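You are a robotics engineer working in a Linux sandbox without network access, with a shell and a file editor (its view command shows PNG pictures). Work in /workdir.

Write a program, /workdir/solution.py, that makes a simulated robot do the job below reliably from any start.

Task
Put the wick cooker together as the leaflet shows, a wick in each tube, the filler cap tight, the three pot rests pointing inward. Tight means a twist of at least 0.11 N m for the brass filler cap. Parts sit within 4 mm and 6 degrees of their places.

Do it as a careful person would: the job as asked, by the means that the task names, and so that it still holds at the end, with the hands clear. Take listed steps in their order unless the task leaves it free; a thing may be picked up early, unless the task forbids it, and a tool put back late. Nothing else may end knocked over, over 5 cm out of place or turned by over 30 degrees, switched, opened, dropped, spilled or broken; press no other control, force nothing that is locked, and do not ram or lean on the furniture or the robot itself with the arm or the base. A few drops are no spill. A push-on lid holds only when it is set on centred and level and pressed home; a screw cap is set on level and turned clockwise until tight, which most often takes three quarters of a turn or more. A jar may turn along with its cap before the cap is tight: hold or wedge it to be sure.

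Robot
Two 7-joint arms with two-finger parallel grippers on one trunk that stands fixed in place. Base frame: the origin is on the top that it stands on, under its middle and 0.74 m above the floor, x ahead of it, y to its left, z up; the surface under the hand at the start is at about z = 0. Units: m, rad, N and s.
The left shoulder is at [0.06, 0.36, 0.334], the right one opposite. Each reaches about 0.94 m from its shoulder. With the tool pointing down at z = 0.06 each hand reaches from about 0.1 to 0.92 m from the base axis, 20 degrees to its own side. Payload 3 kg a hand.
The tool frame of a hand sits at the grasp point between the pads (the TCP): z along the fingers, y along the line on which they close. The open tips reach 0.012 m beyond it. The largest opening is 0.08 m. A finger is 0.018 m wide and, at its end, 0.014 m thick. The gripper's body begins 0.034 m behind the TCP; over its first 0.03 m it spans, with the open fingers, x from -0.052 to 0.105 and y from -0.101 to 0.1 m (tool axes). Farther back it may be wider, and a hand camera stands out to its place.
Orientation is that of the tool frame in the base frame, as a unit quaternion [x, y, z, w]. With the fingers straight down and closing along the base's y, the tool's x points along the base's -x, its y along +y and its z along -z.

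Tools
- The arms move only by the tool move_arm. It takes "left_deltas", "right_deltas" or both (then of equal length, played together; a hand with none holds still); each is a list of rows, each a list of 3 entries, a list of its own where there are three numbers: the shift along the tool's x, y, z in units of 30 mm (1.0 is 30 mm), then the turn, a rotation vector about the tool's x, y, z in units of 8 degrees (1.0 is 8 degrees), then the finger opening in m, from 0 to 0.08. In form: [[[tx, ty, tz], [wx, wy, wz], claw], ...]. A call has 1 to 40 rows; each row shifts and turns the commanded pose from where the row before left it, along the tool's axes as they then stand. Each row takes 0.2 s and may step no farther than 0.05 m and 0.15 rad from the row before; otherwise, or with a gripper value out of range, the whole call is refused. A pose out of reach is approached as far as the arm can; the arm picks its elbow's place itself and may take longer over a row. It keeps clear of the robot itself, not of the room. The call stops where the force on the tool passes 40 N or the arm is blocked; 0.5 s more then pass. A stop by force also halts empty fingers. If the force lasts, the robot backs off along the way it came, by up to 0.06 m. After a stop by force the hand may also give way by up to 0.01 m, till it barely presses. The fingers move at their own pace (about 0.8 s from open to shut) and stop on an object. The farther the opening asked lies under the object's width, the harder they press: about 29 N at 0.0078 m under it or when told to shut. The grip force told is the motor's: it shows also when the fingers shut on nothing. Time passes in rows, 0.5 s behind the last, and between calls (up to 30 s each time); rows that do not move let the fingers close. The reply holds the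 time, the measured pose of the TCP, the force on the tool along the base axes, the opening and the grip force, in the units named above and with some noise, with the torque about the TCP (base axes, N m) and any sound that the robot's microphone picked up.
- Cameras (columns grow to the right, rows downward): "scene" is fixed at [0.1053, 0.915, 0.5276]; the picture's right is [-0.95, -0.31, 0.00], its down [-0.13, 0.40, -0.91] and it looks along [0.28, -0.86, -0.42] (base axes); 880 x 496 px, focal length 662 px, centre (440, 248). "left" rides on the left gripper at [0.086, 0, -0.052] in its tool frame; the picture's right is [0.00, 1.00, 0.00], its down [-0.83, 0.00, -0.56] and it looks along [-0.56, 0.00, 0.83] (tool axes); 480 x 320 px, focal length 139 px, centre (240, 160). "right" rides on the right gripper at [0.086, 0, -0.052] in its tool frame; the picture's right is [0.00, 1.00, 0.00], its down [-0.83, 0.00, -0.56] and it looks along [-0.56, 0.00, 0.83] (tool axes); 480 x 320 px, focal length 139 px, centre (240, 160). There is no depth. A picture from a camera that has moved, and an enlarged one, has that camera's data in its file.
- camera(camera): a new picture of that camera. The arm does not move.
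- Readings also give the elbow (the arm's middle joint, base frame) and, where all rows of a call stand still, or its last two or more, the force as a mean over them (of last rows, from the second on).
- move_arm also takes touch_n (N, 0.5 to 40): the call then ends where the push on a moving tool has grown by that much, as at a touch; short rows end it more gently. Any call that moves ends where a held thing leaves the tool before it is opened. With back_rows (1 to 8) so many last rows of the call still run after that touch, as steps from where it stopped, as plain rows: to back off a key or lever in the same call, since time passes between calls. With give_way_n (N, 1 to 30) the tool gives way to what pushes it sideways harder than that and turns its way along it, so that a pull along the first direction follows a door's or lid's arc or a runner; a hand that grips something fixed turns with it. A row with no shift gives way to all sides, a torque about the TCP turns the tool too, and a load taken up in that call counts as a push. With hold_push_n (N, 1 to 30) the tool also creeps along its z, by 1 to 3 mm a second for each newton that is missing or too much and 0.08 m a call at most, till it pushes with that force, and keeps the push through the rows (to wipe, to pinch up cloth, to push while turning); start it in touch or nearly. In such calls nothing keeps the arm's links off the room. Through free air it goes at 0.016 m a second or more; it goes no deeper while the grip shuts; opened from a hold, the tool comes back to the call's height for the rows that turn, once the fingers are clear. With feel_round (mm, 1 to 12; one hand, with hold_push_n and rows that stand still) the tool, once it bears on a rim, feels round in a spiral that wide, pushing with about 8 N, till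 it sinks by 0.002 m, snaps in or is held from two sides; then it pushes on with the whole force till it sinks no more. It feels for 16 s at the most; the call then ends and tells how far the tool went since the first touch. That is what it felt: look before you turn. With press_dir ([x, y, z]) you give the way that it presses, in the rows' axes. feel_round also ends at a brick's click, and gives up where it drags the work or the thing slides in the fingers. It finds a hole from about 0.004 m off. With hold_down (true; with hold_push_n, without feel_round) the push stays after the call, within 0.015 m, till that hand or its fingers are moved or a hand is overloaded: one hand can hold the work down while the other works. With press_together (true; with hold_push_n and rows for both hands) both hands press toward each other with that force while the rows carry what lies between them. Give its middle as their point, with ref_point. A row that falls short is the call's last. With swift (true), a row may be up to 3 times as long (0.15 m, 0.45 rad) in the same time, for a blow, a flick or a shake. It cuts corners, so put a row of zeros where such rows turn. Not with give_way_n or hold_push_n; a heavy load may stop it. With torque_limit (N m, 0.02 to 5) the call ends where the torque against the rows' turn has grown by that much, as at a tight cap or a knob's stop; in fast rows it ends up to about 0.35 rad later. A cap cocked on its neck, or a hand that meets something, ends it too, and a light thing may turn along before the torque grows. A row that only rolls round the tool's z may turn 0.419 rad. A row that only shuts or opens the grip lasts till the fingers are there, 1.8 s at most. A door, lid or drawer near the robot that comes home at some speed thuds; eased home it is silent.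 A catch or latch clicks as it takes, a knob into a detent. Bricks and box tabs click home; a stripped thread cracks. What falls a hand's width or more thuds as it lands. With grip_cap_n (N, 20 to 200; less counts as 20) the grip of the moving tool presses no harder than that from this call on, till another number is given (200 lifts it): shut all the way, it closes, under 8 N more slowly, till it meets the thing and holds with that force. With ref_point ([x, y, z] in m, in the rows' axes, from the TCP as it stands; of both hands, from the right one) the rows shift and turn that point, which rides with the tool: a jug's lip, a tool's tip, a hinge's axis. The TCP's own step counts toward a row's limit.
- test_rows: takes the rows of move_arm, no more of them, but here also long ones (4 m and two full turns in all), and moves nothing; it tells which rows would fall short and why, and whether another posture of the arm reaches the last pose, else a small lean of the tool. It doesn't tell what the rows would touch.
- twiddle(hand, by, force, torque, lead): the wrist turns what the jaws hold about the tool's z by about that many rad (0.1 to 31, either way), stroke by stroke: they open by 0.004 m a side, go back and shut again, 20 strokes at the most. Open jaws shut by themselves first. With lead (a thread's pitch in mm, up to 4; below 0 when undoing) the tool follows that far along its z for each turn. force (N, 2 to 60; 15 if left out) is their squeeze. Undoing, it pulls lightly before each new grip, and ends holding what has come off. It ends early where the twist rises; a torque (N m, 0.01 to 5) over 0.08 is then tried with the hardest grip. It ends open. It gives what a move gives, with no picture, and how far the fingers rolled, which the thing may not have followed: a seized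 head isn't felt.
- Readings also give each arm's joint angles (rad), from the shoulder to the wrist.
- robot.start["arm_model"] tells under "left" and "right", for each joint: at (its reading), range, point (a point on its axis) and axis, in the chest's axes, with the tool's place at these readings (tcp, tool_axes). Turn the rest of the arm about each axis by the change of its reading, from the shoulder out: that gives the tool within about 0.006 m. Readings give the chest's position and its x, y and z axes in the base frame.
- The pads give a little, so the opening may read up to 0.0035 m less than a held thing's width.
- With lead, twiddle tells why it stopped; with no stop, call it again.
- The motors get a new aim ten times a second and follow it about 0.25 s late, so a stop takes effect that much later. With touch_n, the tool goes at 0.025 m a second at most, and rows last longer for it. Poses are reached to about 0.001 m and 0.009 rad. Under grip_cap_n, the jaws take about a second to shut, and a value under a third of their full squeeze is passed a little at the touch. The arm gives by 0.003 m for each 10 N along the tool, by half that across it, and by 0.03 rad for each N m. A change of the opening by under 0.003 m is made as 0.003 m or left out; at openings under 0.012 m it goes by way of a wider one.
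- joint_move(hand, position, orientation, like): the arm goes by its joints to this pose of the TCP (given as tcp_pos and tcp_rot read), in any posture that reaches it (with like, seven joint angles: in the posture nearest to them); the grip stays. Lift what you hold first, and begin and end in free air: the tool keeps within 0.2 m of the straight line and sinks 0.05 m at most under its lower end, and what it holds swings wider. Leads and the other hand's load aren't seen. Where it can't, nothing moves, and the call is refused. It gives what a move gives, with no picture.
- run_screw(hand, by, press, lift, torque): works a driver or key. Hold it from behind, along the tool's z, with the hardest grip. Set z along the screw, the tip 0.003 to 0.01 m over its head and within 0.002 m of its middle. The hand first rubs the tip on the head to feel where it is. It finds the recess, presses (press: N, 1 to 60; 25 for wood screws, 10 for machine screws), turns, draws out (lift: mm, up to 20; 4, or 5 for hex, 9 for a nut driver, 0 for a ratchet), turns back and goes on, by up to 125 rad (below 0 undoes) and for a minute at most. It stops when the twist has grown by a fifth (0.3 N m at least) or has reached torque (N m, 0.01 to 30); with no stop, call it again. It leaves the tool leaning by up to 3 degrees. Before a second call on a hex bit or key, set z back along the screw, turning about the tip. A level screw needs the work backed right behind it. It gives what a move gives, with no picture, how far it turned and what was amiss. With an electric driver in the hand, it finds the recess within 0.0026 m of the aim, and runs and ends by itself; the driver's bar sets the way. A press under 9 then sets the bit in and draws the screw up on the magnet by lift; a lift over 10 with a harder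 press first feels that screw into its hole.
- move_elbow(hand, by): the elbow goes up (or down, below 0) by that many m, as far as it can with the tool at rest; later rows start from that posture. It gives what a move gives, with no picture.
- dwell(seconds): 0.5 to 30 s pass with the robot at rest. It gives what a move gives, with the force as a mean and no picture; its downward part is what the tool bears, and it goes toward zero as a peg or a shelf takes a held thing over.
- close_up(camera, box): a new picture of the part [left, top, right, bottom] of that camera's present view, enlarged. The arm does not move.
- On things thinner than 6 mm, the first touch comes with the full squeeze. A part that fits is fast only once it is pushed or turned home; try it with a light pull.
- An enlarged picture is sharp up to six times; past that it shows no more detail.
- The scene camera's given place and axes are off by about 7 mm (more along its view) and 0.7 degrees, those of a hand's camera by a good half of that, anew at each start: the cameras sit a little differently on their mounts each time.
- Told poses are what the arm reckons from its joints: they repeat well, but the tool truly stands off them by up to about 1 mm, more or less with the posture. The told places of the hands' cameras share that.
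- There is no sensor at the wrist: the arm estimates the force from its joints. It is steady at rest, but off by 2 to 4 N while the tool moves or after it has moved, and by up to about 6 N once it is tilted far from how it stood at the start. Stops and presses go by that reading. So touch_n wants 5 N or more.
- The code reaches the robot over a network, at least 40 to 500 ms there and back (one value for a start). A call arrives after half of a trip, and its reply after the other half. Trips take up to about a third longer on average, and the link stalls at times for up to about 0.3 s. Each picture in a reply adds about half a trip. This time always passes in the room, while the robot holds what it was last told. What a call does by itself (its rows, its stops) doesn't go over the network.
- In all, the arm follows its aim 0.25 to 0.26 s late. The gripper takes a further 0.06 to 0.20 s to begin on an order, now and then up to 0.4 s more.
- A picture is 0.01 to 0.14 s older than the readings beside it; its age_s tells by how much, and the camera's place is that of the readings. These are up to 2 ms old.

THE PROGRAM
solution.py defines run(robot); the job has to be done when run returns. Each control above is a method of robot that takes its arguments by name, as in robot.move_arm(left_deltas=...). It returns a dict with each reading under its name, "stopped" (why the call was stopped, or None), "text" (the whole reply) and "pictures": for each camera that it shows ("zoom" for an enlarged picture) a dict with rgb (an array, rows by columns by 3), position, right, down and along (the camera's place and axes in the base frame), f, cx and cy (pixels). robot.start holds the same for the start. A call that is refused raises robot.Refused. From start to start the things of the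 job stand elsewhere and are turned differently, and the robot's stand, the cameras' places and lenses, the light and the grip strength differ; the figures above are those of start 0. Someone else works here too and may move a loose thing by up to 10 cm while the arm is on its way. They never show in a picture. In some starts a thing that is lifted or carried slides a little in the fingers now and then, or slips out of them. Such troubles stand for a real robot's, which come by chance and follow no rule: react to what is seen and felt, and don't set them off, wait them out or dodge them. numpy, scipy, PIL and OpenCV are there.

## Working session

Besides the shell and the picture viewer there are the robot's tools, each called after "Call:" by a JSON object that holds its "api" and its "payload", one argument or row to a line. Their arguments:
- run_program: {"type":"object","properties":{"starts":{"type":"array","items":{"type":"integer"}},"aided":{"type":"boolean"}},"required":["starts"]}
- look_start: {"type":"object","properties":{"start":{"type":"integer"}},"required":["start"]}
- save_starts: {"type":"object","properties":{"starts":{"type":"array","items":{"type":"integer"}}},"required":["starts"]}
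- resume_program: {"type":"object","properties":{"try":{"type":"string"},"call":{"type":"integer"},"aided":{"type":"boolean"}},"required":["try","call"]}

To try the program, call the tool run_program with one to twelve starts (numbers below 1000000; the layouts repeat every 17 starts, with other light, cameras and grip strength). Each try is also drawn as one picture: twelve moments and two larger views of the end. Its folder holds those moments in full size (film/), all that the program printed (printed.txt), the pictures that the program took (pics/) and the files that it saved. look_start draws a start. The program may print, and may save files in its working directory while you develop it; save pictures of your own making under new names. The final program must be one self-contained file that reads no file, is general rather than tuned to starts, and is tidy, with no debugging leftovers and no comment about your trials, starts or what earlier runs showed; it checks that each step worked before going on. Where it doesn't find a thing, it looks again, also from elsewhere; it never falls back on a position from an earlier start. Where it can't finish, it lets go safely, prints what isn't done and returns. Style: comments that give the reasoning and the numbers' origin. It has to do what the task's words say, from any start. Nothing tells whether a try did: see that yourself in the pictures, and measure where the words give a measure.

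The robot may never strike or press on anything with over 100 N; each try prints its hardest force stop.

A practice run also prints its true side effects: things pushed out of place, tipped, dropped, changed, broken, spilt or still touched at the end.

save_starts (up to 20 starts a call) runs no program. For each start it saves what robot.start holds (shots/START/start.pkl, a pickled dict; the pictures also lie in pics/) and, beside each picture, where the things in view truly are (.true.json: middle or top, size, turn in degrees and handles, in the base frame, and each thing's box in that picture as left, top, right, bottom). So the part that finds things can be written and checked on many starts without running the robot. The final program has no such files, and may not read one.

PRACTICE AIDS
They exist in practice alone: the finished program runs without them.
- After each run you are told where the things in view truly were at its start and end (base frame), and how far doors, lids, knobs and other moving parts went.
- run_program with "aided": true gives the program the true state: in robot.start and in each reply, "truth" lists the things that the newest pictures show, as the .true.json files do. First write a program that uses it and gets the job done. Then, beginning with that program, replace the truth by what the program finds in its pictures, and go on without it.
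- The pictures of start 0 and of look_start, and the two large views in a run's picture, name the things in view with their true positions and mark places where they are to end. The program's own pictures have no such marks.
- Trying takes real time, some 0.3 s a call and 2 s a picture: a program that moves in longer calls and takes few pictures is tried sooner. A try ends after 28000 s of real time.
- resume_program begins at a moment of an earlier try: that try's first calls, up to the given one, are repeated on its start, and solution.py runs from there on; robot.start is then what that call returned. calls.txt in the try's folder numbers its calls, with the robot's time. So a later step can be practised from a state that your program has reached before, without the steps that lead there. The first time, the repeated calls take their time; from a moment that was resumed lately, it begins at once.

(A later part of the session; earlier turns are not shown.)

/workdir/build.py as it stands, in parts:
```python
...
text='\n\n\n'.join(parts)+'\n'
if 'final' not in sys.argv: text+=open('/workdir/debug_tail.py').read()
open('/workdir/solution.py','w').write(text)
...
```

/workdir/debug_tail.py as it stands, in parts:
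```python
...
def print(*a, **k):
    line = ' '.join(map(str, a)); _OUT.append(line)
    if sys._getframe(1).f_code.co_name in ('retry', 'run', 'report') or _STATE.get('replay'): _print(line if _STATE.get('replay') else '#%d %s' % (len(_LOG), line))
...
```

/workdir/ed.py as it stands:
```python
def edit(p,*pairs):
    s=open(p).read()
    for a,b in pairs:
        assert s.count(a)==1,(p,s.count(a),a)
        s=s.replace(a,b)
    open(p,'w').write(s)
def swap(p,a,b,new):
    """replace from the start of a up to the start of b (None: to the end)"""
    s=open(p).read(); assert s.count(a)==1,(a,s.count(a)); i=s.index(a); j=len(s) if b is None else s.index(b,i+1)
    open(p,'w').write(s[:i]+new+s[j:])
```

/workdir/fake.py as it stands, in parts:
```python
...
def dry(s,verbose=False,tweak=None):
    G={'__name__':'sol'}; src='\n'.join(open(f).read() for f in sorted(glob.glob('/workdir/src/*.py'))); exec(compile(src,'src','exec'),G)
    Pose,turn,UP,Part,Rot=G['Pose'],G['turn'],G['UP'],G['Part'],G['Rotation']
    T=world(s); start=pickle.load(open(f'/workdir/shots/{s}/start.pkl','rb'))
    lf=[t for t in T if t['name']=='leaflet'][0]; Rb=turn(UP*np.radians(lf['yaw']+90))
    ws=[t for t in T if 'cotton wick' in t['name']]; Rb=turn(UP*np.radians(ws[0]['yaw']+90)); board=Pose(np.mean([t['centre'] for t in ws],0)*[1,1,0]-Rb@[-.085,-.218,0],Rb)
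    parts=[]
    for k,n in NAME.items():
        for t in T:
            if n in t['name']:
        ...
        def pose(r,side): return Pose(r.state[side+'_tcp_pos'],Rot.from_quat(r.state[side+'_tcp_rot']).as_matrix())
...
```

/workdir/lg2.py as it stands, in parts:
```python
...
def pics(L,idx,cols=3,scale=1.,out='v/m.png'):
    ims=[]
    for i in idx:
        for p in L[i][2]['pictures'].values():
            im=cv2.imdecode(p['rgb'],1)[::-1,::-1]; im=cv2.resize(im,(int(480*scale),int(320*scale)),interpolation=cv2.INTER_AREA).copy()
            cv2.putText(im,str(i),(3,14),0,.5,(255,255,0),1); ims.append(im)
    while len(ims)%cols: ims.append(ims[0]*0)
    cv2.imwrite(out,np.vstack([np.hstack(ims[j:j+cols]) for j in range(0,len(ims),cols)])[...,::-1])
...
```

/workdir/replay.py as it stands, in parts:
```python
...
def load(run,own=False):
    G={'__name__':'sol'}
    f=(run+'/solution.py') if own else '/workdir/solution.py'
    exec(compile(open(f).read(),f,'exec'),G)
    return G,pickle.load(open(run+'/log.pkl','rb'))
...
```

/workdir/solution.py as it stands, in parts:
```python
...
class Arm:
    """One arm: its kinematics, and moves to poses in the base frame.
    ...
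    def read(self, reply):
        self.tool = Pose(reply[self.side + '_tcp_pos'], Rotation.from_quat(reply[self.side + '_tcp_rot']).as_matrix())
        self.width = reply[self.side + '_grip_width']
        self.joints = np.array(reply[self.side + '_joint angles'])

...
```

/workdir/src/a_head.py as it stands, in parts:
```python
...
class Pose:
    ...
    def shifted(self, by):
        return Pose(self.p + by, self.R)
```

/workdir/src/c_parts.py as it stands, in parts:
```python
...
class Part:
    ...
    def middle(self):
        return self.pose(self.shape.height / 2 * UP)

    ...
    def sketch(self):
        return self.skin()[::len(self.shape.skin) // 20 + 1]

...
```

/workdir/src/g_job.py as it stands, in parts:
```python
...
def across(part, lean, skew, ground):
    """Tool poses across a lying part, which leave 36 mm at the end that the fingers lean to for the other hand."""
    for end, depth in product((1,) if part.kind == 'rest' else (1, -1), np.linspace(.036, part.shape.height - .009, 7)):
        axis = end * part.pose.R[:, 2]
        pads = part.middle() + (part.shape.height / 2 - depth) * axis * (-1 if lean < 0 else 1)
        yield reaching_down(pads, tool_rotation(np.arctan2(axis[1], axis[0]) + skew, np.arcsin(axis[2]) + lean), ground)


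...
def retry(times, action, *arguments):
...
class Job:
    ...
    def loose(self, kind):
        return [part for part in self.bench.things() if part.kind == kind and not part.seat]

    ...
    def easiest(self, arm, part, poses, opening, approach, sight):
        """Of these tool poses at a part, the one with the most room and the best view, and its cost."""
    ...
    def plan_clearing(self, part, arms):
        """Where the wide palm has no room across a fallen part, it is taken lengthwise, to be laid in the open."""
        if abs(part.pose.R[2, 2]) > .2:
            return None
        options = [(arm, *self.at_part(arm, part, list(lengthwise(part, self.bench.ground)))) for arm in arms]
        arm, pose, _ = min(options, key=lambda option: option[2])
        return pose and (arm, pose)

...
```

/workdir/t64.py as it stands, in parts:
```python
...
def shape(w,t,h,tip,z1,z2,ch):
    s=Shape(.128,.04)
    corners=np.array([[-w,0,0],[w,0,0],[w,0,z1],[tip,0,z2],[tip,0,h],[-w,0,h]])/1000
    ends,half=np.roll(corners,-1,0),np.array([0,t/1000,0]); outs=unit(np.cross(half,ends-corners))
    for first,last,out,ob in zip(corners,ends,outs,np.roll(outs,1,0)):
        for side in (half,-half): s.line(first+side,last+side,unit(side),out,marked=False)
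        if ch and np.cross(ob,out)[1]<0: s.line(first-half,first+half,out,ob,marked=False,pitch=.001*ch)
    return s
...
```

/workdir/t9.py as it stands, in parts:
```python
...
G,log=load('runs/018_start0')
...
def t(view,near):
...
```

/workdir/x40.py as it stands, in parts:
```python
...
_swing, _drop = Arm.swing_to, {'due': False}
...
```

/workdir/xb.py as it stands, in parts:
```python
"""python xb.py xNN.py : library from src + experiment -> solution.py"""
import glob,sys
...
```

```bash
cd /workdir; cat > t65.py <<'E'
"""which variants would reach the spots that t46 found unreachable"""
import sys,fake,time,re,numpy as np
from itertools import product
s=int(sys.argv[1]); spots=[]
for l in open(sys.argv[2]):
    m=re.match(r'\s+(wick|rest) \[(.*?)\] \[(.*?)\]',l)
    if m: spots.append((m[1],np.array(m[2].split(),float),np.array(m[3].split(),float)))
def tweak(G,board,parts):
    Pose,turn,UP,Part=G['Pose'],G['turn'],G['UP'],G['Part']; Job=G['Job']; ch=Job.choose
    def c2(j,step):
        L=j.loose(step.kind); b=j.bench
        if len(L)==1:
          p=L[0]; keep=p.pose
          for kind,at,d in spots:
            if kind!=step.kind: continue
            for face in ((1,-1) if kind=='rest' else (1,)):
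                z=board.R@d/np.linalg.norm(d); y=face*UP; p.pose=Pose(board(at),np.c_[np.cross(y,z),y,z])@Pose(-p.shape.height/2*UP)
                ax=np.arctan2(z[1],z[0]); res=[]
                def ok(poses,op): return any(j.easiest(a,p,poses,op,.07*UP,p.sketch())[0] for a in j.arms)
                pads=p.pose([.028,0,.121]) if kind=='rest' else p.middle(); op=.025 if kind=='rest' else .075
                def mk(pads,yaw,lean,off=0,roll=0):
                    R=G['tool_rotation'](yaw,lean)@turn([roll,0,0]); return G['reaching_down'](pads+off*R[:,0],R,b.ground)
                if ok([mk(pads,ax+sd*np.pi/2,l) for sd in(1,-1) for l in (0,.2,-.2,-.4,-.6)],op): res.append('plain')
                if ok([mk(pads,ax+sd*np.pi/2,l,o) for sd in(1,-1) for l in (0,.2,-.2,-.4,-.6) for o in (-.006,.006)],op): res.append('offset')
                if kind=='rest' and ok([mk(pads,ax+sd*np.pi/2+k,l) for sd in(1,-1) for l in (0,.2,-.2,-.4,-.6) for k in (-.5,-.25,.25,.5)],.035): res.append('skew')
                if ok([mk(p.pose(t*UP),ax+sd*np.pi+k,l,0,r) for sd in(0,1) for l in (0,-.35) for k in (0,-.5,.5) for r in (-.12,.12) for t in np.linspace(.004,p.shape.height-.004,4)],.028): res.append('roll')
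                if ok([mk(p.pose(t*UP),ax+sd*np.pi+k,l) for sd in(0,1) for l in (0,-.35,-.7) for k in (0,-.5,.5) for t in (.001,p.shape.height-.001)],.028): res.append('tip')
                if ok([mk(p.middle(),y,l,0,r).shifted(p.shape.flat*2*UP) for y in np.arange(0,6.2,.4) for l in (0,-.35) for r in (0,.3,-.3)],0): res.append('press')
                print(kind,at,d,face,res,flush=True)
          p.pose=keep
        return ch(j,step)
    Job.choose=c2
fake.dry(s,tweak=tweak)
E
export OMP_NUM_THREADS=1 OPENBLAS_NUM_THREADS=1; cp v/o1.txt v/s1.txt; cp v/o2.txt v/s8.txt; (timeout 560 python t65.py 1 v/s1.txt > v/o1.txt 2>&1 & timeout 560 python t65.py 8 v/s8.txt > v/o2.txt 2>&1; wait); cat v/o1.txt v/o2.txt | cut -c1-130 | grep -v "calls\|cooker"
```

```text
wick [-0.17  -0.13   0.004] [-0.99  0.17  0.  ] 1 ['roll', 'tip', 'press']
wick [-0.065 -0.155  0.012] [1.   0.01 0.  ] 1 ['tip']
wick [ 0.047 -0.18   0.012] [0.2  0.98 0.  ] 1 []
wick [-0.025 -0.179  0.012] [-0.47  0.88  0.  ] 1 ['press']
wick [-0.039 -0.154  0.012] [ 0.98 -0.2   0.  ] 1 ['press']
wick [-0.003 -0.185  0.012] [ 0.76 -0.65  0.  ] 1 []
wick [-0.081 -0.164  0.012] [0.55 0.84 0.  ] 1 ['tip', 'press']
wick [-0.072 -0.156  0.012] [-0.64 -0.77  0.  ] 1 ['press']
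wick [-0.077 -0.174  0.012] [ 0.6 -0.8  0. ] 1 ['tip', 'press']
rest [ 0.076 -0.141  0.01 ] [0.96 0.29 0.  ] 1 ['tip', 'press']
rest [ 0.076 -0.141  0.01 ] [0.96 0.29 0.  ] -1 ['tip', 'press']
rest [ 0.105 -0.105  0.01 ] [0.63 0.78 0.  ] 1 ['skew', 'press']
rest [ 0.105 -0.105  0.01 ] [0.63 0.78 0.  ] -1 ['press']
rest [-0.012 -0.142  0.01 ] [ 0.99 -0.13  0.  ] 1 ['skew', 'tip', 'press']
rest [-0.012 -0.142  0.01 ] [ 0.99 -0.13  0.  ] -1 ['plain', 'offset', 'skew', 'tip', 'press']
rest [ 0.062 -0.14   0.01 ] [-0.19 -0.98  0.  ] 1 ['tip', 'press']
rest [ 0.062 -0.14   0.01 ] [-0.19 -0.98  0.  ] -1 ['skew', 'tip', 'press']
rest [ 0.109 -0.106  0.01 ] [0.66 0.75 0.  ] 1 ['press']
rest [ 0.109 -0.106  0.01 ] [0.66 0.75 0.  ] -1 ['press']
wick [ 0.02  -0.181  0.012] [ 0.75 -0.66  0.  ] 1 []
wick [-0.015 -0.141  0.012] [ 0.52 -0.86  0.  ] 1 ['press']
wick [-0.076 -0.163  0.012] [0.38 0.92 0.  ] 1 ['tip']
rest [ 0.109 -0.101  0.01 ] [0.97 0.24 0.  ] 1 ['press']
rest [ 0.109 -0.101  0.01 ] [0.97 0.24 0.  ] -1 ['press']
rest [-0.015 -0.13   0.01 ] [-1.   -0.09  0.  ] 1 ['skew', 'press']
rest [-0.015 -0.13   0.01 ] [-1.   -0.09  0.  ] -1 ['press']
rest [ 0.045 -0.13   0.01 ] [-0.61 -0.8   0.  ] 1 ['plain', 'offset', 'skew', 'tip', 'press']
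rest [ 0.045 -0.13   0.01 ] [-0.61 -0.8   0.  ] -1 ['skew', 'tip', 'press']
rest [ 0.075 -0.116  0.01 ] [0.87 0.49 0.  ] 1 ['tip', 'press']
rest [ 0.075 -0.116  0.01 ] [0.87 0.49 0.  ] -1 ['tip', 'press']
rest [ 0.058 -0.112  0.01 ] [0.94 0.35 0.  ] 1 ['tip', 'press']
rest [ 0.058 -0.112  0.01 ] [0.94 0.35 0.  ] -1 ['tip', 'press']
```

```bash
cd /workdir; python - <<'E'
from ed import *
edit('src/g_job.py',
('''    for end, depth in product((1,) if part.kind == 'rest' else (1, -1), np.linspace(.036, part.shape.height - .009, 7)):
''','''    depths = np.linspace(.036, part.shape.height - .002, 7)
    for end, depth in product((1,) if part.kind == 'rest' else (1, -1), depths):
'''))
E
cat > x41.py <<'E'
# practice: force the lengthwise grip on the first lying pick of each drop
_pf, _force = Job.plan_fallen, {'on': False}
def _pf2(s, part, step, arms):
    if _force['on'] and s.plan_clearing(part, arms): return None
    return _pf(s, part, step, arms)
Job.plan_fallen = _pf2
_sd = Job.set_down
def _sd2(s, arm):
    _force['on'] = False; _sd(s, arm); print('SET DOWN at', arm.tool.p)
Job.set_down = _sd2
_sw2 = Arm.swing_to
def _sw3(arm, pose, joints):
    if arm.load and _drop['due']: _force['on'] = True
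    _sw2(arm, pose, joints)
Arm.swing_to = _sw3
E
cat > xd.py <<'E'
"""python xd.py kinds drops share seed [force]: drop practice build"""
import sys,glob
k,d,sh,seed=sys.argv[1:5]
x=open('x40.py').read().replace('= KINDS','= %r'%k.split(',')).replace('DROPS','(%s,)'%d).replace('SHARE',sh).replace('SEED',seed).replace('retry(4','retry(6')
if 'force' in sys.argv: x+=open('x41.py').read()
open('solution.py','w').write('\n\n'.join(open(f).read() for f in sorted(glob.glob('src/*.py')))+'\n'+x+open('debug_tail.py').read())
E
python xd.py rest,rest,rest,wick,wick 1,2,3,4 0.6 1 force; python -m py_compile solution.py
```

```text
(no output)
```

Call:
{"api": "run_program", "payload": {
  "starts": [1,4],
  "aided": true
}}

```text
start 1: the program ran to its end; ended at 902 s after 299 calls; force stops 0; side effects: none; picture: runs/041_start1/film.png
truly, at the start (base frame, m): green fuel tank middle [0.333, -0.002, 0.062], turned 83.0 degrees; cotton wick middle [0.252, -0.152, 0.041], turned -90.0 degrees; cotton wick middle [0.252, -0.2, 0.041], turned -90.0 degrees; cotton wick middle [0.252, -0.248, 0.041], turned -90.0 degrees; cotton wick middle [0.302, -0.152, 0.041], turned -90.0 degrees; cotton wick middle [0.302, -0.2, 0.041], turned -90.0 degrees; cotton wick middle [0.302, -0.248, 0.041], turned -90.0 degrees; narrow burner sleeve middle [0.258, 0.358, 0.051], turned -170.0 degrees; wide burner sleeve middle [0.094, 0.127, 0.043], turned 57.0 degrees; wind shield middle [0.432, 0.228, 0.054], turned -90.0 degrees; flame spreader middle [0.342, -0.304, 0.021], turned -90.0 degrees; iron pot rest middle [0.438, -0.147, 0.072], turned 0.0 degrees; iron pot rest middle [0.439, -0.197, 0.072], turned 0.0 degrees; iron pot rest middle [0.439,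 -0.247, 0.072], turned 0.0 degrees; brass filler cap middle [0.407, -0.347, 0.014], turned -88.0 degrees; leaflet middle [0.629, -0.002, 0.133], turned -90.0 degrees
truly, at the end (base frame, m): green fuel tank middle [0.333, -0.002, 0.062], turned 83.0 degrees; cotton wick middle [0.304, -0.109, 0.013], turned -99.0 degrees; cotton wick middle [0.252, -0.2, 0.041], turned -90.0 degrees; cotton wick middle [0.252, -0.248, 0.041], turned -90.0 degrees; cotton wick middle [0.367, 0.013, 0.106], turned 52.0 degrees; cotton wick middle [0.338, 0.035, 0.106], turned 113.0 degrees; cotton wick middle [0.302, -0.248, 0.041], turned -90.0 degrees; narrow burner sleeve middle [0.258, 0.358, 0.051], turned -170.0 degrees; wide burner sleeve middle [0.094, 0.127, 0.043], turned 57.0 degrees; wind shield middle [0.432, 0.228, 0.054], turned -90.0 degrees; flame spreader middle [0.342, -0.304, 0.021], turned -90.0 degrees; iron pot rest middle [0.363, -0.145, 0.026], turned -65.0 degrees; iron pot rest middle [0.438, -0.197, 0.072], turned 0.0 degrees; iron pot rest middle [0.438, -0.247, 0.072], turned 0.0 degrees; brass filler cap middle [0.407, -0.347, 0.014], turned -88.0 degrees
#98 Trying again: a part slipped out of the left hand.
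#107 Trying again: no wick was found within reach.
#155 Trying again: a part slipped out of the right hand.
#169 Trying again: the pot rest cannot be reached.
#169 Trying again: no pot rest was found within reach.
#186 Trying again: the pot rest cannot be reached.
#186 Trying again: no pot rest was found within reach.
#195 FAILED rest no pot rest was found within reach
#208 Trying again: the pot rest cannot be reached.
#208 Trying again: no pot rest was found within reach.
#225 Trying again: the pot rest cannot be reached.
#225 Trying again: no pot rest was found within reach.
#242 Trying again: the pot rest cannot be reached.
#242 FAILED rest no pot rest was found within reach
#251 Trying again: no pot rest was found within reach.
#264 Trying again: the pot rest cannot be reached.
#264 Trying again: no pot rest was found within reach.
#281 Trying again: the pot rest cannot be reached.
#281 Trying again: no pot rest was found within reach.
#298 FAILED rest the pot rest cannot be reached
#300 calls 300 t 902 cpu 502

start 4: the program ran to its end; ended at 1070 s after 353 calls; force stops 0; side effects: none; picture: runs/041_start4/film.png
truly, at the start (base frame, m): green fuel tank middle [0.362, 0.018, 0.062], turned -90.0 degrees; cotton wick middle [0.252, -0.152, 0.041], turned -90.0 degrees; cotton wick middle [0.252, -0.2, 0.041], turned -90.0 degrees; cotton wick middle [0.252, -0.248, 0.041], turned -90.0 degrees; cotton wick middle [0.302, -0.152, 0.041], turned -90.0 degrees; cotton wick middle [0.302, -0.2, 0.041], turned -90.0 degrees; cotton wick middle [0.302, -0.248, 0.041], turned -90.0 degrees; narrow burner sleeve middle [0.304, 0.39, 0.049], turned -100.0 degrees; wide burner sleeve middle [0.184, 0.265, 0.048], turned 6.0 degrees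; wind shield middle [0.432, 0.228, 0.054], turned -90.0 degrees; flame spreader middle [0.281, -0.334, 0.021], turned -1.0 degrees; iron pot rest middle [0.438, -0.147, 0.072], turned 0.0 degrees; iron pot rest middle [0.438, -0.197, 0.072], turned 0.0 degrees; iron pot rest middle [0.438, -0.247, 0.072], turned 0.0 degrees; brass filler cap middle [0.361, -0.303, 0.016], turned -117.0 degrees; leaflet middle [0.633, 0.014, 0.133], turned -90.0 degrees
truly, at the end (base frame, m): green fuel tank middle [0.362, 0.018, 0.062], turned -90.0 degrees; cotton wick middle [0.361, -0.02, 0.106], turned -165.0 degrees; cotton wick middle [0.252, -0.2, 0.041], turned -90.0 degrees; cotton wick middle [0.252, -0.248, 0.041], turned -90.0 degrees; cotton wick middle [0.33, -0.001, 0.106], turned 0.0 degrees; cotton wick middle [0.302, -0.2, 0.041], turned -90.0 degrees; cotton wick middle [0.302, -0.248, 0.041], turned -90.0 degrees; narrow burner sleeve middle [0.304, 0.39, 0.049], turned -99.0 degrees; wide burner sleeve middle [0.184, 0.265, 0.048], turned 6.0 degrees; wind shield middle [0.432, 0.228, 0.054], turned -90.0 degrees; flame spreader middle [0.281, -0.334, 0.021], turned -1.0 degrees; iron pot rest middle [0.372, -0.12, 0.015], turned -16.0 degrees; iron pot rest middle [0.328, -0.04, 0.127], turned -120.0 degrees; iron pot rest middle [0.404, -0.102, 0.015], turned -1.0 degrees; brass filler cap middle [0.361, -0.303, 0.016], turned -117.0 degrees
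#99 Trying again: a part slipped out of the left hand.
#140 Trying again: a part slipped out of the right hand.
#163 Trying again: a part slipped out of the left hand.
#214 Trying again: a part slipped out of the right hand.
#222 Trying again: no pot rest was found within reach.
#235 Trying again: no pot rest was found within reach.
#264 Trying again: the pot rest is not where it was.
#285 Trying again: no pot rest was found within reach.
#306 FAILED rest the pot rest is not where it was
#316 Trying again: no pot rest was found within reach.
#322 Trying again: no pot rest was found within reach.
#334 Trying again: no pot rest was found within reach.
#340 Trying again: no pot rest was found within reach.
#346 Trying again: no pot rest was found within reach.
#352 FAILED rest no pot rest was found within reach
#354 calls 354 t 1070 cpu 636
```

```bash
cd /workdir; grep -n "DROP\|SET DOWN\|Trying\|FAILED\|plan \|picked\|handed\|^==" runs/041_start1/debug.txt | cut -c1-120 | head -60; python - <<'E'
import pickle,lg2
L=pickle.load(open('runs/041_start1/log.pkl','rb')); M=pickle.load(open('runs/041_start4/log.pkl','rb'))
f=lambda L,a,b:[i for i in range(a,b) if not isinstance(L[i][2],str) and L[i][2].get('pictures')]
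a,b=f(L,99,108)[:1]+f(L,156,170)[-3:-1],f(M,164,180)[:1]+f(M,215,223)[:1]+f(M,256,265)[-1:]
print(a,b)
for i in a: print(i,[(t['name'][-8:],t['centre'],t['tilt']) for t in L[i][2]['truth'] if t['tilt']>10 and 'leaf' not in t['name']])
for i in b: print(i,[(t['name'][-8:],t['centre'],t['tilt']) for t in M[i][2]['truth'] if t['tilt']>10 and 'leaf' not in t['name']])
lg2.pics({**{i:L[i] for i in a},**{i+1000:M[i] for i in b}},a+[i+1000 for i in b],3,.9)
E
```

```text
35:== wick  call 62 t 116 cpu 18
36:  plan left [ 0.3019 -0.1518  0.066 ] lean -0 yaw -150
40:  plan left [ 0.3013 -0.1526  0.066 ] lean -0 yaw -150
47:  picked call 73 w 0.0090
51:== wick  call 84 t 156 cpu 21
52:  plan left [ 0.2517 -0.1529  0.0676] lean -12 yaw -60
53:  plan left [ 0.2517 -0.1529  0.0676] lean -12 yaw -60
60:  picked call 93 w 0.0080
61:DROP wick [ 0.2925 -0.0936  0.2039]
62:Trying again: a part slipped out of the left hand.
63:== wick  call 98 t 181 cpu 25
75:Trying again: no wick was found within reach.
76:== wick  call 107 t 196 cpu 49
86:  plan left [ 0.3022 -0.1996  0.0661] lean 0 yaw -30
90:  plan left [ 0.3011 -0.2007  0.066 ] lean -0 yaw -30
97:  picked call 127 w 0.0090
101:== rest  call 138 t 292 cpu 68
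102:  plan right [ 0.454  -0.1465  0.1278] lean 2 yaw -0
106:  plan right [ 0.4534 -0.1467  0.128 ] lean 2 yaw 0
113:  picked call 151 w 0.0051
114:DROP rest [ 0.4501 -0.1192  0.2813]
116:Trying again: a part slipped out of the right hand.
117:== rest  call 155 t 325 cpu 72
134:  plan left [ 0.3833 -0.1489  0.0205] lean 0 yaw -95
138:Trying again: the pot rest cannot be reached.
139:== rest  call 169 t 376 cpu 119
140:Trying again: no pot rest was found within reach.
141:== rest  call 169 t 376 cpu 121
157:  plan left [ 0.3834 -0.1494  0.0206] lean 1 yaw -95
161:Trying again: the pot rest cannot be reached.
162:== rest  call 186 t 440 cpu 165
163:Trying again: no pot rest was found within reach.
164:== rest  call 186 t 440 cpu 167
179:FAILED rest no pot rest was found within reach
180:== rest  call 195 t 461 cpu 206
198:  plan left [ 0.3833 -0.1481  0.0206] lean 1 yaw -95
202:Trying again: the pot rest cannot be reached.
203:== rest  call 208 t 541 cpu 248
204:Trying again: no pot rest was found within reach.
205:== rest  call 208 t 541 cpu 249
219:  plan left [ 0.3835 -0.1493  0.0205] lean 0 yaw -95
223:Trying again: the pot rest cannot be reached.
224:== rest  call 225 t 605 cpu 287
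225:Trying again: no pot rest was found within reach.
226:== rest  call 225 t 605 cpu 289
241:  plan left [ 0.3835 -0.1492  0.0207] lean 1 yaw -95
245:Trying again: the pot rest cannot be reached.
246:== rest  call 242 t 667 cpu 328
247:FAILED rest no pot rest was found within reach
248:== rest  call 242 t 667 cpu 330
263:Trying again: no pot rest was found within reach.
264:== rest  call 251 t 686 cpu 369
282:  plan left [ 0.3834 -0.148   0.0205] lean 0 yaw -95
286:Trying again: the pot rest cannot be reached.
287:== rest  call 264 t 766 cpu 414
288:Trying again: no pot rest was found within reach.
289:== rest  call 264 t 766 cpu 416
305:  plan left [ 0.3832 -0.1494  0.0207] lean 1 yaw -95
309:Trying again: the pot rest cannot be reached.
310:== rest  call 281 t 830 cpu 461
[101, 162, 166] [166, 215, 263]
101 [('ton wick', [0.301, -0.129, 0.013], 90), ('ller cap', [0.407, -0.347, 0.014], 33)]
162 [('ton wick', [0.304, -0.109, 0.013], 90), ('pot rest', [0.363, -0.145, 0.026], 90), ('ller cap', [0.407, -0.347, 0.014], 33)]
166 [('ton wick', [0.304, -0.109, 0.013], 90), ('pot rest', [0.363, -0.145, 0.026], 90), ('ller cap', [0.407, -0.347, 0.014], 33)]
166 [('r sleeve', [0.304, 0.39, 0.049], 16), ('pot rest', [0.372, -0.12, 0.015], 73)]
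215 [('r sleeve', [0.304, 0.39, 0.049], 16), ('pot rest', [0.372, -0.12, 0.015], 73), ('pot rest', [0.404, -0.102, 0.015], 73)]
263 [('r sleeve', [0.304, 0.39, 0.049], 16), ('pot rest', [0.372, -0.12, 0.015], 73), ('pot rest', [0.404, -0.102, 0.015], 73)]
```

View /workdir/v/m.png

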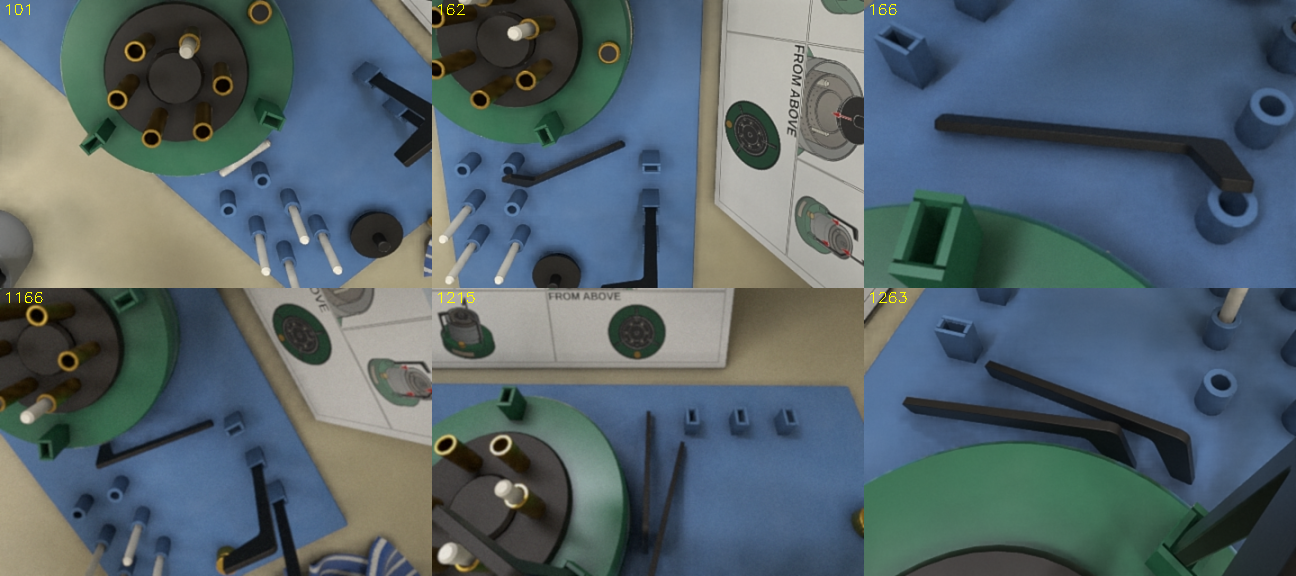

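```bash
cd /workdir; grep -n "DROP\|Trying\|FAILED\|plan \|picked\|handed\|^==\|lying rest\|scan\|confirm rest" runs/041_start4/debug.txt | sed -n '/DROP rest/,$p' | cut -c1-150 | head -64; cat t40.py t41.py
```

```text
112:DROP rest [ 0.4347 -0.1385  0.2836]
114:Trying again: a part slipped out of the left hand.
115:== rest  call 163 t 271 cpu 40
116:  scan [ 0.4366 -0.1386  0.    ]
123:    fit #171 locate_lying rest n3 sup 0.50 d [-2.1 -1.0 4.0] [-0.1  3.7  4.1] tilt 93.7 err [-11.4 142.7 63.5] true tilt 73
124:    fit #171 locate_lying rest n3 sup 0.44 d [5.0 2.3 0.1] [-0.  -0.   0.1] tilt 90.0 err [-5.4 141.7 60.6] true tilt 73
125:    fit #171 locate_lying rest n3 sup 0.39 d [3.4 0.6 -4.6] [-29.4  -4.8   1.2] tilt 85.7 err [-7.9 124.8 46.5] true tilt 73
126:    fit #171 locate_lying rest n3 sup 0.39 d [-0.8 -0.1 0.0] [-0.  -0.   1.4] tilt 90.0 err [-12.6 126.2 60.5] true tilt 73
127:    fit #171 locate_lying rest n3 sup 0.50 d [1.5 -1.2 3.9] [-2.7 -7.  -0.4] tilt 83.0 err [-49.2 167.2 56.2] true tilt 73
128:    fit #171 locate_lying rest n3 sup 0.49 d [1.8 -0.5 -0.1] [ 0.  -0.   0.2] tilt 90.0 err [-46.4 168.2 60.4] true tilt 73
129:    fit #171 locate_lying rest n3 sup 0.50 d [1.6 2.6 -5.6] [-9.3  0.  -0.7] tilt 73.0 err [-3.1 -18.5 6.1] true tilt 73
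130:    fit #171 locate_lying rest n3 sup 0.41 d [-3.6 0.2 -0.0] [-0.  -0.   0.9] tilt 90.0 err [-4.0 -16.7 -4.5] true tilt 73
131:    fit #171 locate_lying rest n3 sup 0.45 d [-0.9 -1.5 -0.7] [-0.5 11.   1. ] tilt 101.0 err [-11.9 142.0 58.9] true tilt 73
132:    fit #171 locate_lying rest n3 sup 0.42 d [-7.2 -0.2 0.0] [ 0.  -0.  -3.1] tilt 90.0 err [-17.6 142.0 60.5] true tilt 73
133:  plan right [ 0.4545 -0.1978  0.1281] lean -1 yaw 179
136:    fit #173 confirm rest n1 sup 0.78 d [0.0 -0.1 0.1] [-0.1 -0.   0. ] tilt 1.5 err [0.4 0.8 -0.2] true tilt 2
137:  plan right [ 0.4539 -0.1959  0.1281] lean -2 yaw -179
140:    fit #176 confirm rest n1 sup 0.78 d [0.1 -0.2 -0.5] [-0.1 -0.2  0. ] tilt 1.9 err [1.0 -0.4 0.2] true tilt 2
143:    fit #179 confirm rest n1 sup 0.79 d [-0.3 -0.0 0.1] [-0.3 -0.   0.2] tilt 1.5 err [0.5 -0.0 0.2] true tilt 2
144:  picked call 182 w 0.0050
150:== rest  call 200 t 350 cpu 87
151:  plan right [ 0.4544 -0.2479  0.1282] lean 1 yaw -1
154:    fit #201 confirm rest n1 sup 0.74 d [-0.1 -0.3 0.1] [-0.2  0.   0. ] tilt 1.7 err [0.7 0.5 -0.3] true tilt 2
155:  plan right [ 0.4541 -0.2464  0.1281] lean 2 yaw -0
158:    fit #204 confirm rest n1 sup 0.72 d [0.1 -0.1 0.1] [-0.2  0.1  0.3] tilt 1.4 err [0.7 -0.5 0.2] true tilt 2
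161:    fit #207 confirm rest n1 sup 0.70 d [-0.5 0.2 0.2] [0.1 0.4 0.1] tilt 1.0 err [0.1 -0.1 0.7] true tilt 2
162:  picked call 210 w 0.0050
163:DROP rest [ 0.4731 -0.1003  0.2974]
165:Trying again: a part slipped out of the right hand.
166:== rest  call 214 t 373 cpu 90
167:  scan [ 0.4737 -0.1002  0.    ]
170:    fit #221 locate_lying rest n3 sup 0.55 d [3.6 1.7 -5.5] [-3.3  0.7 -1.5] tilt 73.5 err [8.5 15.1 9.9] true tilt 73
171:    fit #221 locate_lying rest n3 sup 0.42 d [-4.4 -1.8 -0.0] [-0.  -0.  -0.3] tilt 90.0 err [7.4 15.1 -4.5] true tilt 73
172:    fit #221 locate_lying rest n3 sup 0.58 d [-1.7 2.3 -11.7] [-0.3  0.6  1.3] tilt 73.4 err [13.4 11.4 2.8] true tilt 73
173:    fit #221 locate_lying rest n3 sup 0.45 d [-0.7 0.1 -0.1] [ 0.   0.  -1.6] tilt 90.0 err [12.6 13.9 -4.6] true tilt 73
174:    fit #221 locate_lying rest n3 sup 0.38 d [-0.8 -0.7 5.2] [ 36.9 -10.7   4.9] tilt 78.5 err [44.5 83.4 -57.3] true tilt 2
175:    fit #221 locate_lying rest n3 sup 0.39 d [-2.0 -8.5 0.1] [-0.  -0.   1.4] tilt 90.0 err [40.0 73.4 -51.4] true tilt 2
176:Trying again: no pot rest was found within reach.
177:== rest  call 222 t 382 cpu 122
178:  scan [ 0.3805 -0.1249  0.    ]
182:    fit #228 locate_lying rest n3 sup 0.56 d [0.2 -0.2 -11.7] [16.6  0.6  4. ] tilt 73.6 err [5.4 -14.9 7.6] true tilt 73
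183:    fit #228 locate_lying rest n3 sup 0.35 d [-6.5 -0.1 -0.1] [ 0.  -0.   0.7] tilt 90.0 err [-1.8 -16.0 -4.6] true tilt 73
184:    fit #228 locate_lying rest n3 sup 0.57 d [0.5 0.4 -1.4] [-4.7  0.1  0.2] tilt 73.0 err [9.1 14.9 14.5] true tilt 73
185:    fit #228 locate_lying rest n3 sup 0.39 d [1.2 0.3 0.3] [ 2.9 -0.4  0.1] tilt 89.6 err [30.5 60.9 -53.0] true tilt 2
186:    fit #228 locate_lying rest n3 sup 0.37 d [1.2 -0.2 -0.1] [0.  0.  0.4] tilt 90.0 err [30.6 60.7 -51.6] true tilt 2
187:    fit #228 locate_lying rest n3 sup 0.36 d [-0.1 1.0 0.9] [-1.5 -2.7 -1. ] tilt 87.3 err [30.7 45.1 -52.1] true tilt 2
188:    fit #228 locate_lying rest n3 sup 0.36 d [1.5 3.9 0.1] [-0.  -0.   1.8] tilt 90.0 err [31.4 48.0 -51.4] true tilt 2
189:    fit #228 locate_lying rest n3 sup 0.54 d [0.1 -7.3 -4.3] [0.7 1.3 1.8] tilt 74.1 err [3.4 -3.6 9.9] true tilt 73
190:    fit #228 locate_lying rest n3 sup 0.41 d [-2.5 -1.5 -0.1] [0.  0.  6.3] tilt 90.0 err [-2.5 -11.7 -4.6] true tilt 73
191:  scan [ 0.3891 -0.1952 -0.    ]
192:    fit #234 locate_lying rest n3 sup 0.65 d [4.2 -1.5 0.5] [18.6 -0.2  4.7] tilt 72.8 err [6.3 -13.8 20.3] true tilt 73
193:    fit #234 locate_lying rest n3 sup 0.52 d [3.9 2.6 2.9] [14.1  0.7  5.9] tilt 73.3 err [7.2 -20.6 21.4] true tilt 73
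194:    fit #234 locate_lying rest n3 sup 0.47 d [-1.3 -0.8 3.5] [ 40.  -10.4   5.9] tilt 78.5 err [50.3 53.8 -59.7] true tilt 2
195:    fit #234 locate_lying rest n3 sup 0.45 d [-4.2 4.1 0.2] [-0.   0.   4.8] tilt 90.0 err [43.2 59.3 -51.3] true tilt 2
196:    fit #234 locate_lying rest n3 sup 0.50 d [-0.7 -1.2 -0.3] [-37.5   1.1  -2.3] tilt 90.3 err [3.4 10.6 8.8] true tilt 73
197:Trying again: no pot rest was found within reach.
198:== rest  call 235 t 457 cpu 192
199:  scan [ 0.4089 -0.0997  0.    ]
200:    fit #240 locate_lying rest n3 sup 0.57 d [0.2 -4.2 -1.1] [-11.3   0.6  -1.7] tilt 73.6 err [9.6 18.0 16.6] true tilt 73
201:    fit #240 locate_lying rest n3 sup 0.54 d [0.9 -2.0 -2.0] [26.9  4.6  2.8] tilt 78.5 err [4.6 -12.9 20.1] true tilt 73
202:    fit #240 locate_lying rest n3 sup 0.34 d [-4.0 -0.4 1.2] [ 1.   1.9 -0.5] tilt 92.0 err [29.1 56.9 -51.0] true tilt 2
203:    fit #240 locate_lying rest n3 sup 0.34 d [0.4 5.2 0.1] [-0.  -0.   6.1] tilt 90.0 err [31.4 61.4 -51.4] true tilt 2
204:    fit #240 locate_lying rest n3 sup 0.46 d [0.2 -0.4 0.9] [-36.    1.1   0.1] tilt 91.0 err [-25.6 20.2 46.4] true tilt 73
205:  scan [ 0.3891 -0.1952 -0.    ]
"""replay a run with its own program and dump the job's state at given calls: python t40.py RUN:START call..."""
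import sys,glob,pickle,numpy as np,replay
run=glob.glob('runs/'+sys.argv[1].replace(':','_start'))[0]; stops=sorted(map(int,sys.argv[2:]))
G,log=replay.load(run,True); G['_print']=lambda *a:None
jobs=[]; init=G['Job'].__init__
def i2(j,r): jobs.append(j); init(j,r)
G['Job'].__init__=i2
class R(replay.Replayer):
    def __getattr__(s,name):
        f=replay.Replayer.__getattr__(s,name)
        def call(**kw):
            if s.i in stops:
                j=jobs[0]; b=j.bench; P=lambda p:p and (p.p,p.R)
                pickle.dump(dict(board=P(b.board),tank=P(b.tank.pose),holders=b.holders,floor=b.floor,parts=[(p.kind,P(p.pose),P(p.seat),p.lost) for p in b.parts],call=s.i),open('v/state_%s_%d.pkl'%(sys.argv[1].replace(':','_'),s.i),'wb'))
                print('saved',s.i)
                if s.i==stops[-1]: raise replay.Diverged('done')
            return f(**kw)
        return call
R.__name__='Replayer'
try: G['run'](R(log))
except replay.Diverged as e: print(e)
"""job from a saved state, with the current library"""
import pickle,numpy as np,t24
def job(G,name,call):
    r=t24.Run(G,name); st=pickle.load(open('v/state_%s_%d.pkl'%(name.replace(':','_'),call),'rb'))
    class Robot: start=t24.unpack(r.L[0][2])
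    j=G['Job'](Robot); b=j.bench; P=lambda p:p and G['Pose'](*p)
    b.board=P(st['board']); b.tank=G['Part']('tank',P(st['tank'])); b.holders=st['holders']; b.floor=st['floor']
    for k,p,s,l in st['parts']:
        part=G['Part'](k,P(p)); part.seat,part.lost=P(s),l; b.parts.append(part)
    return j,r
```

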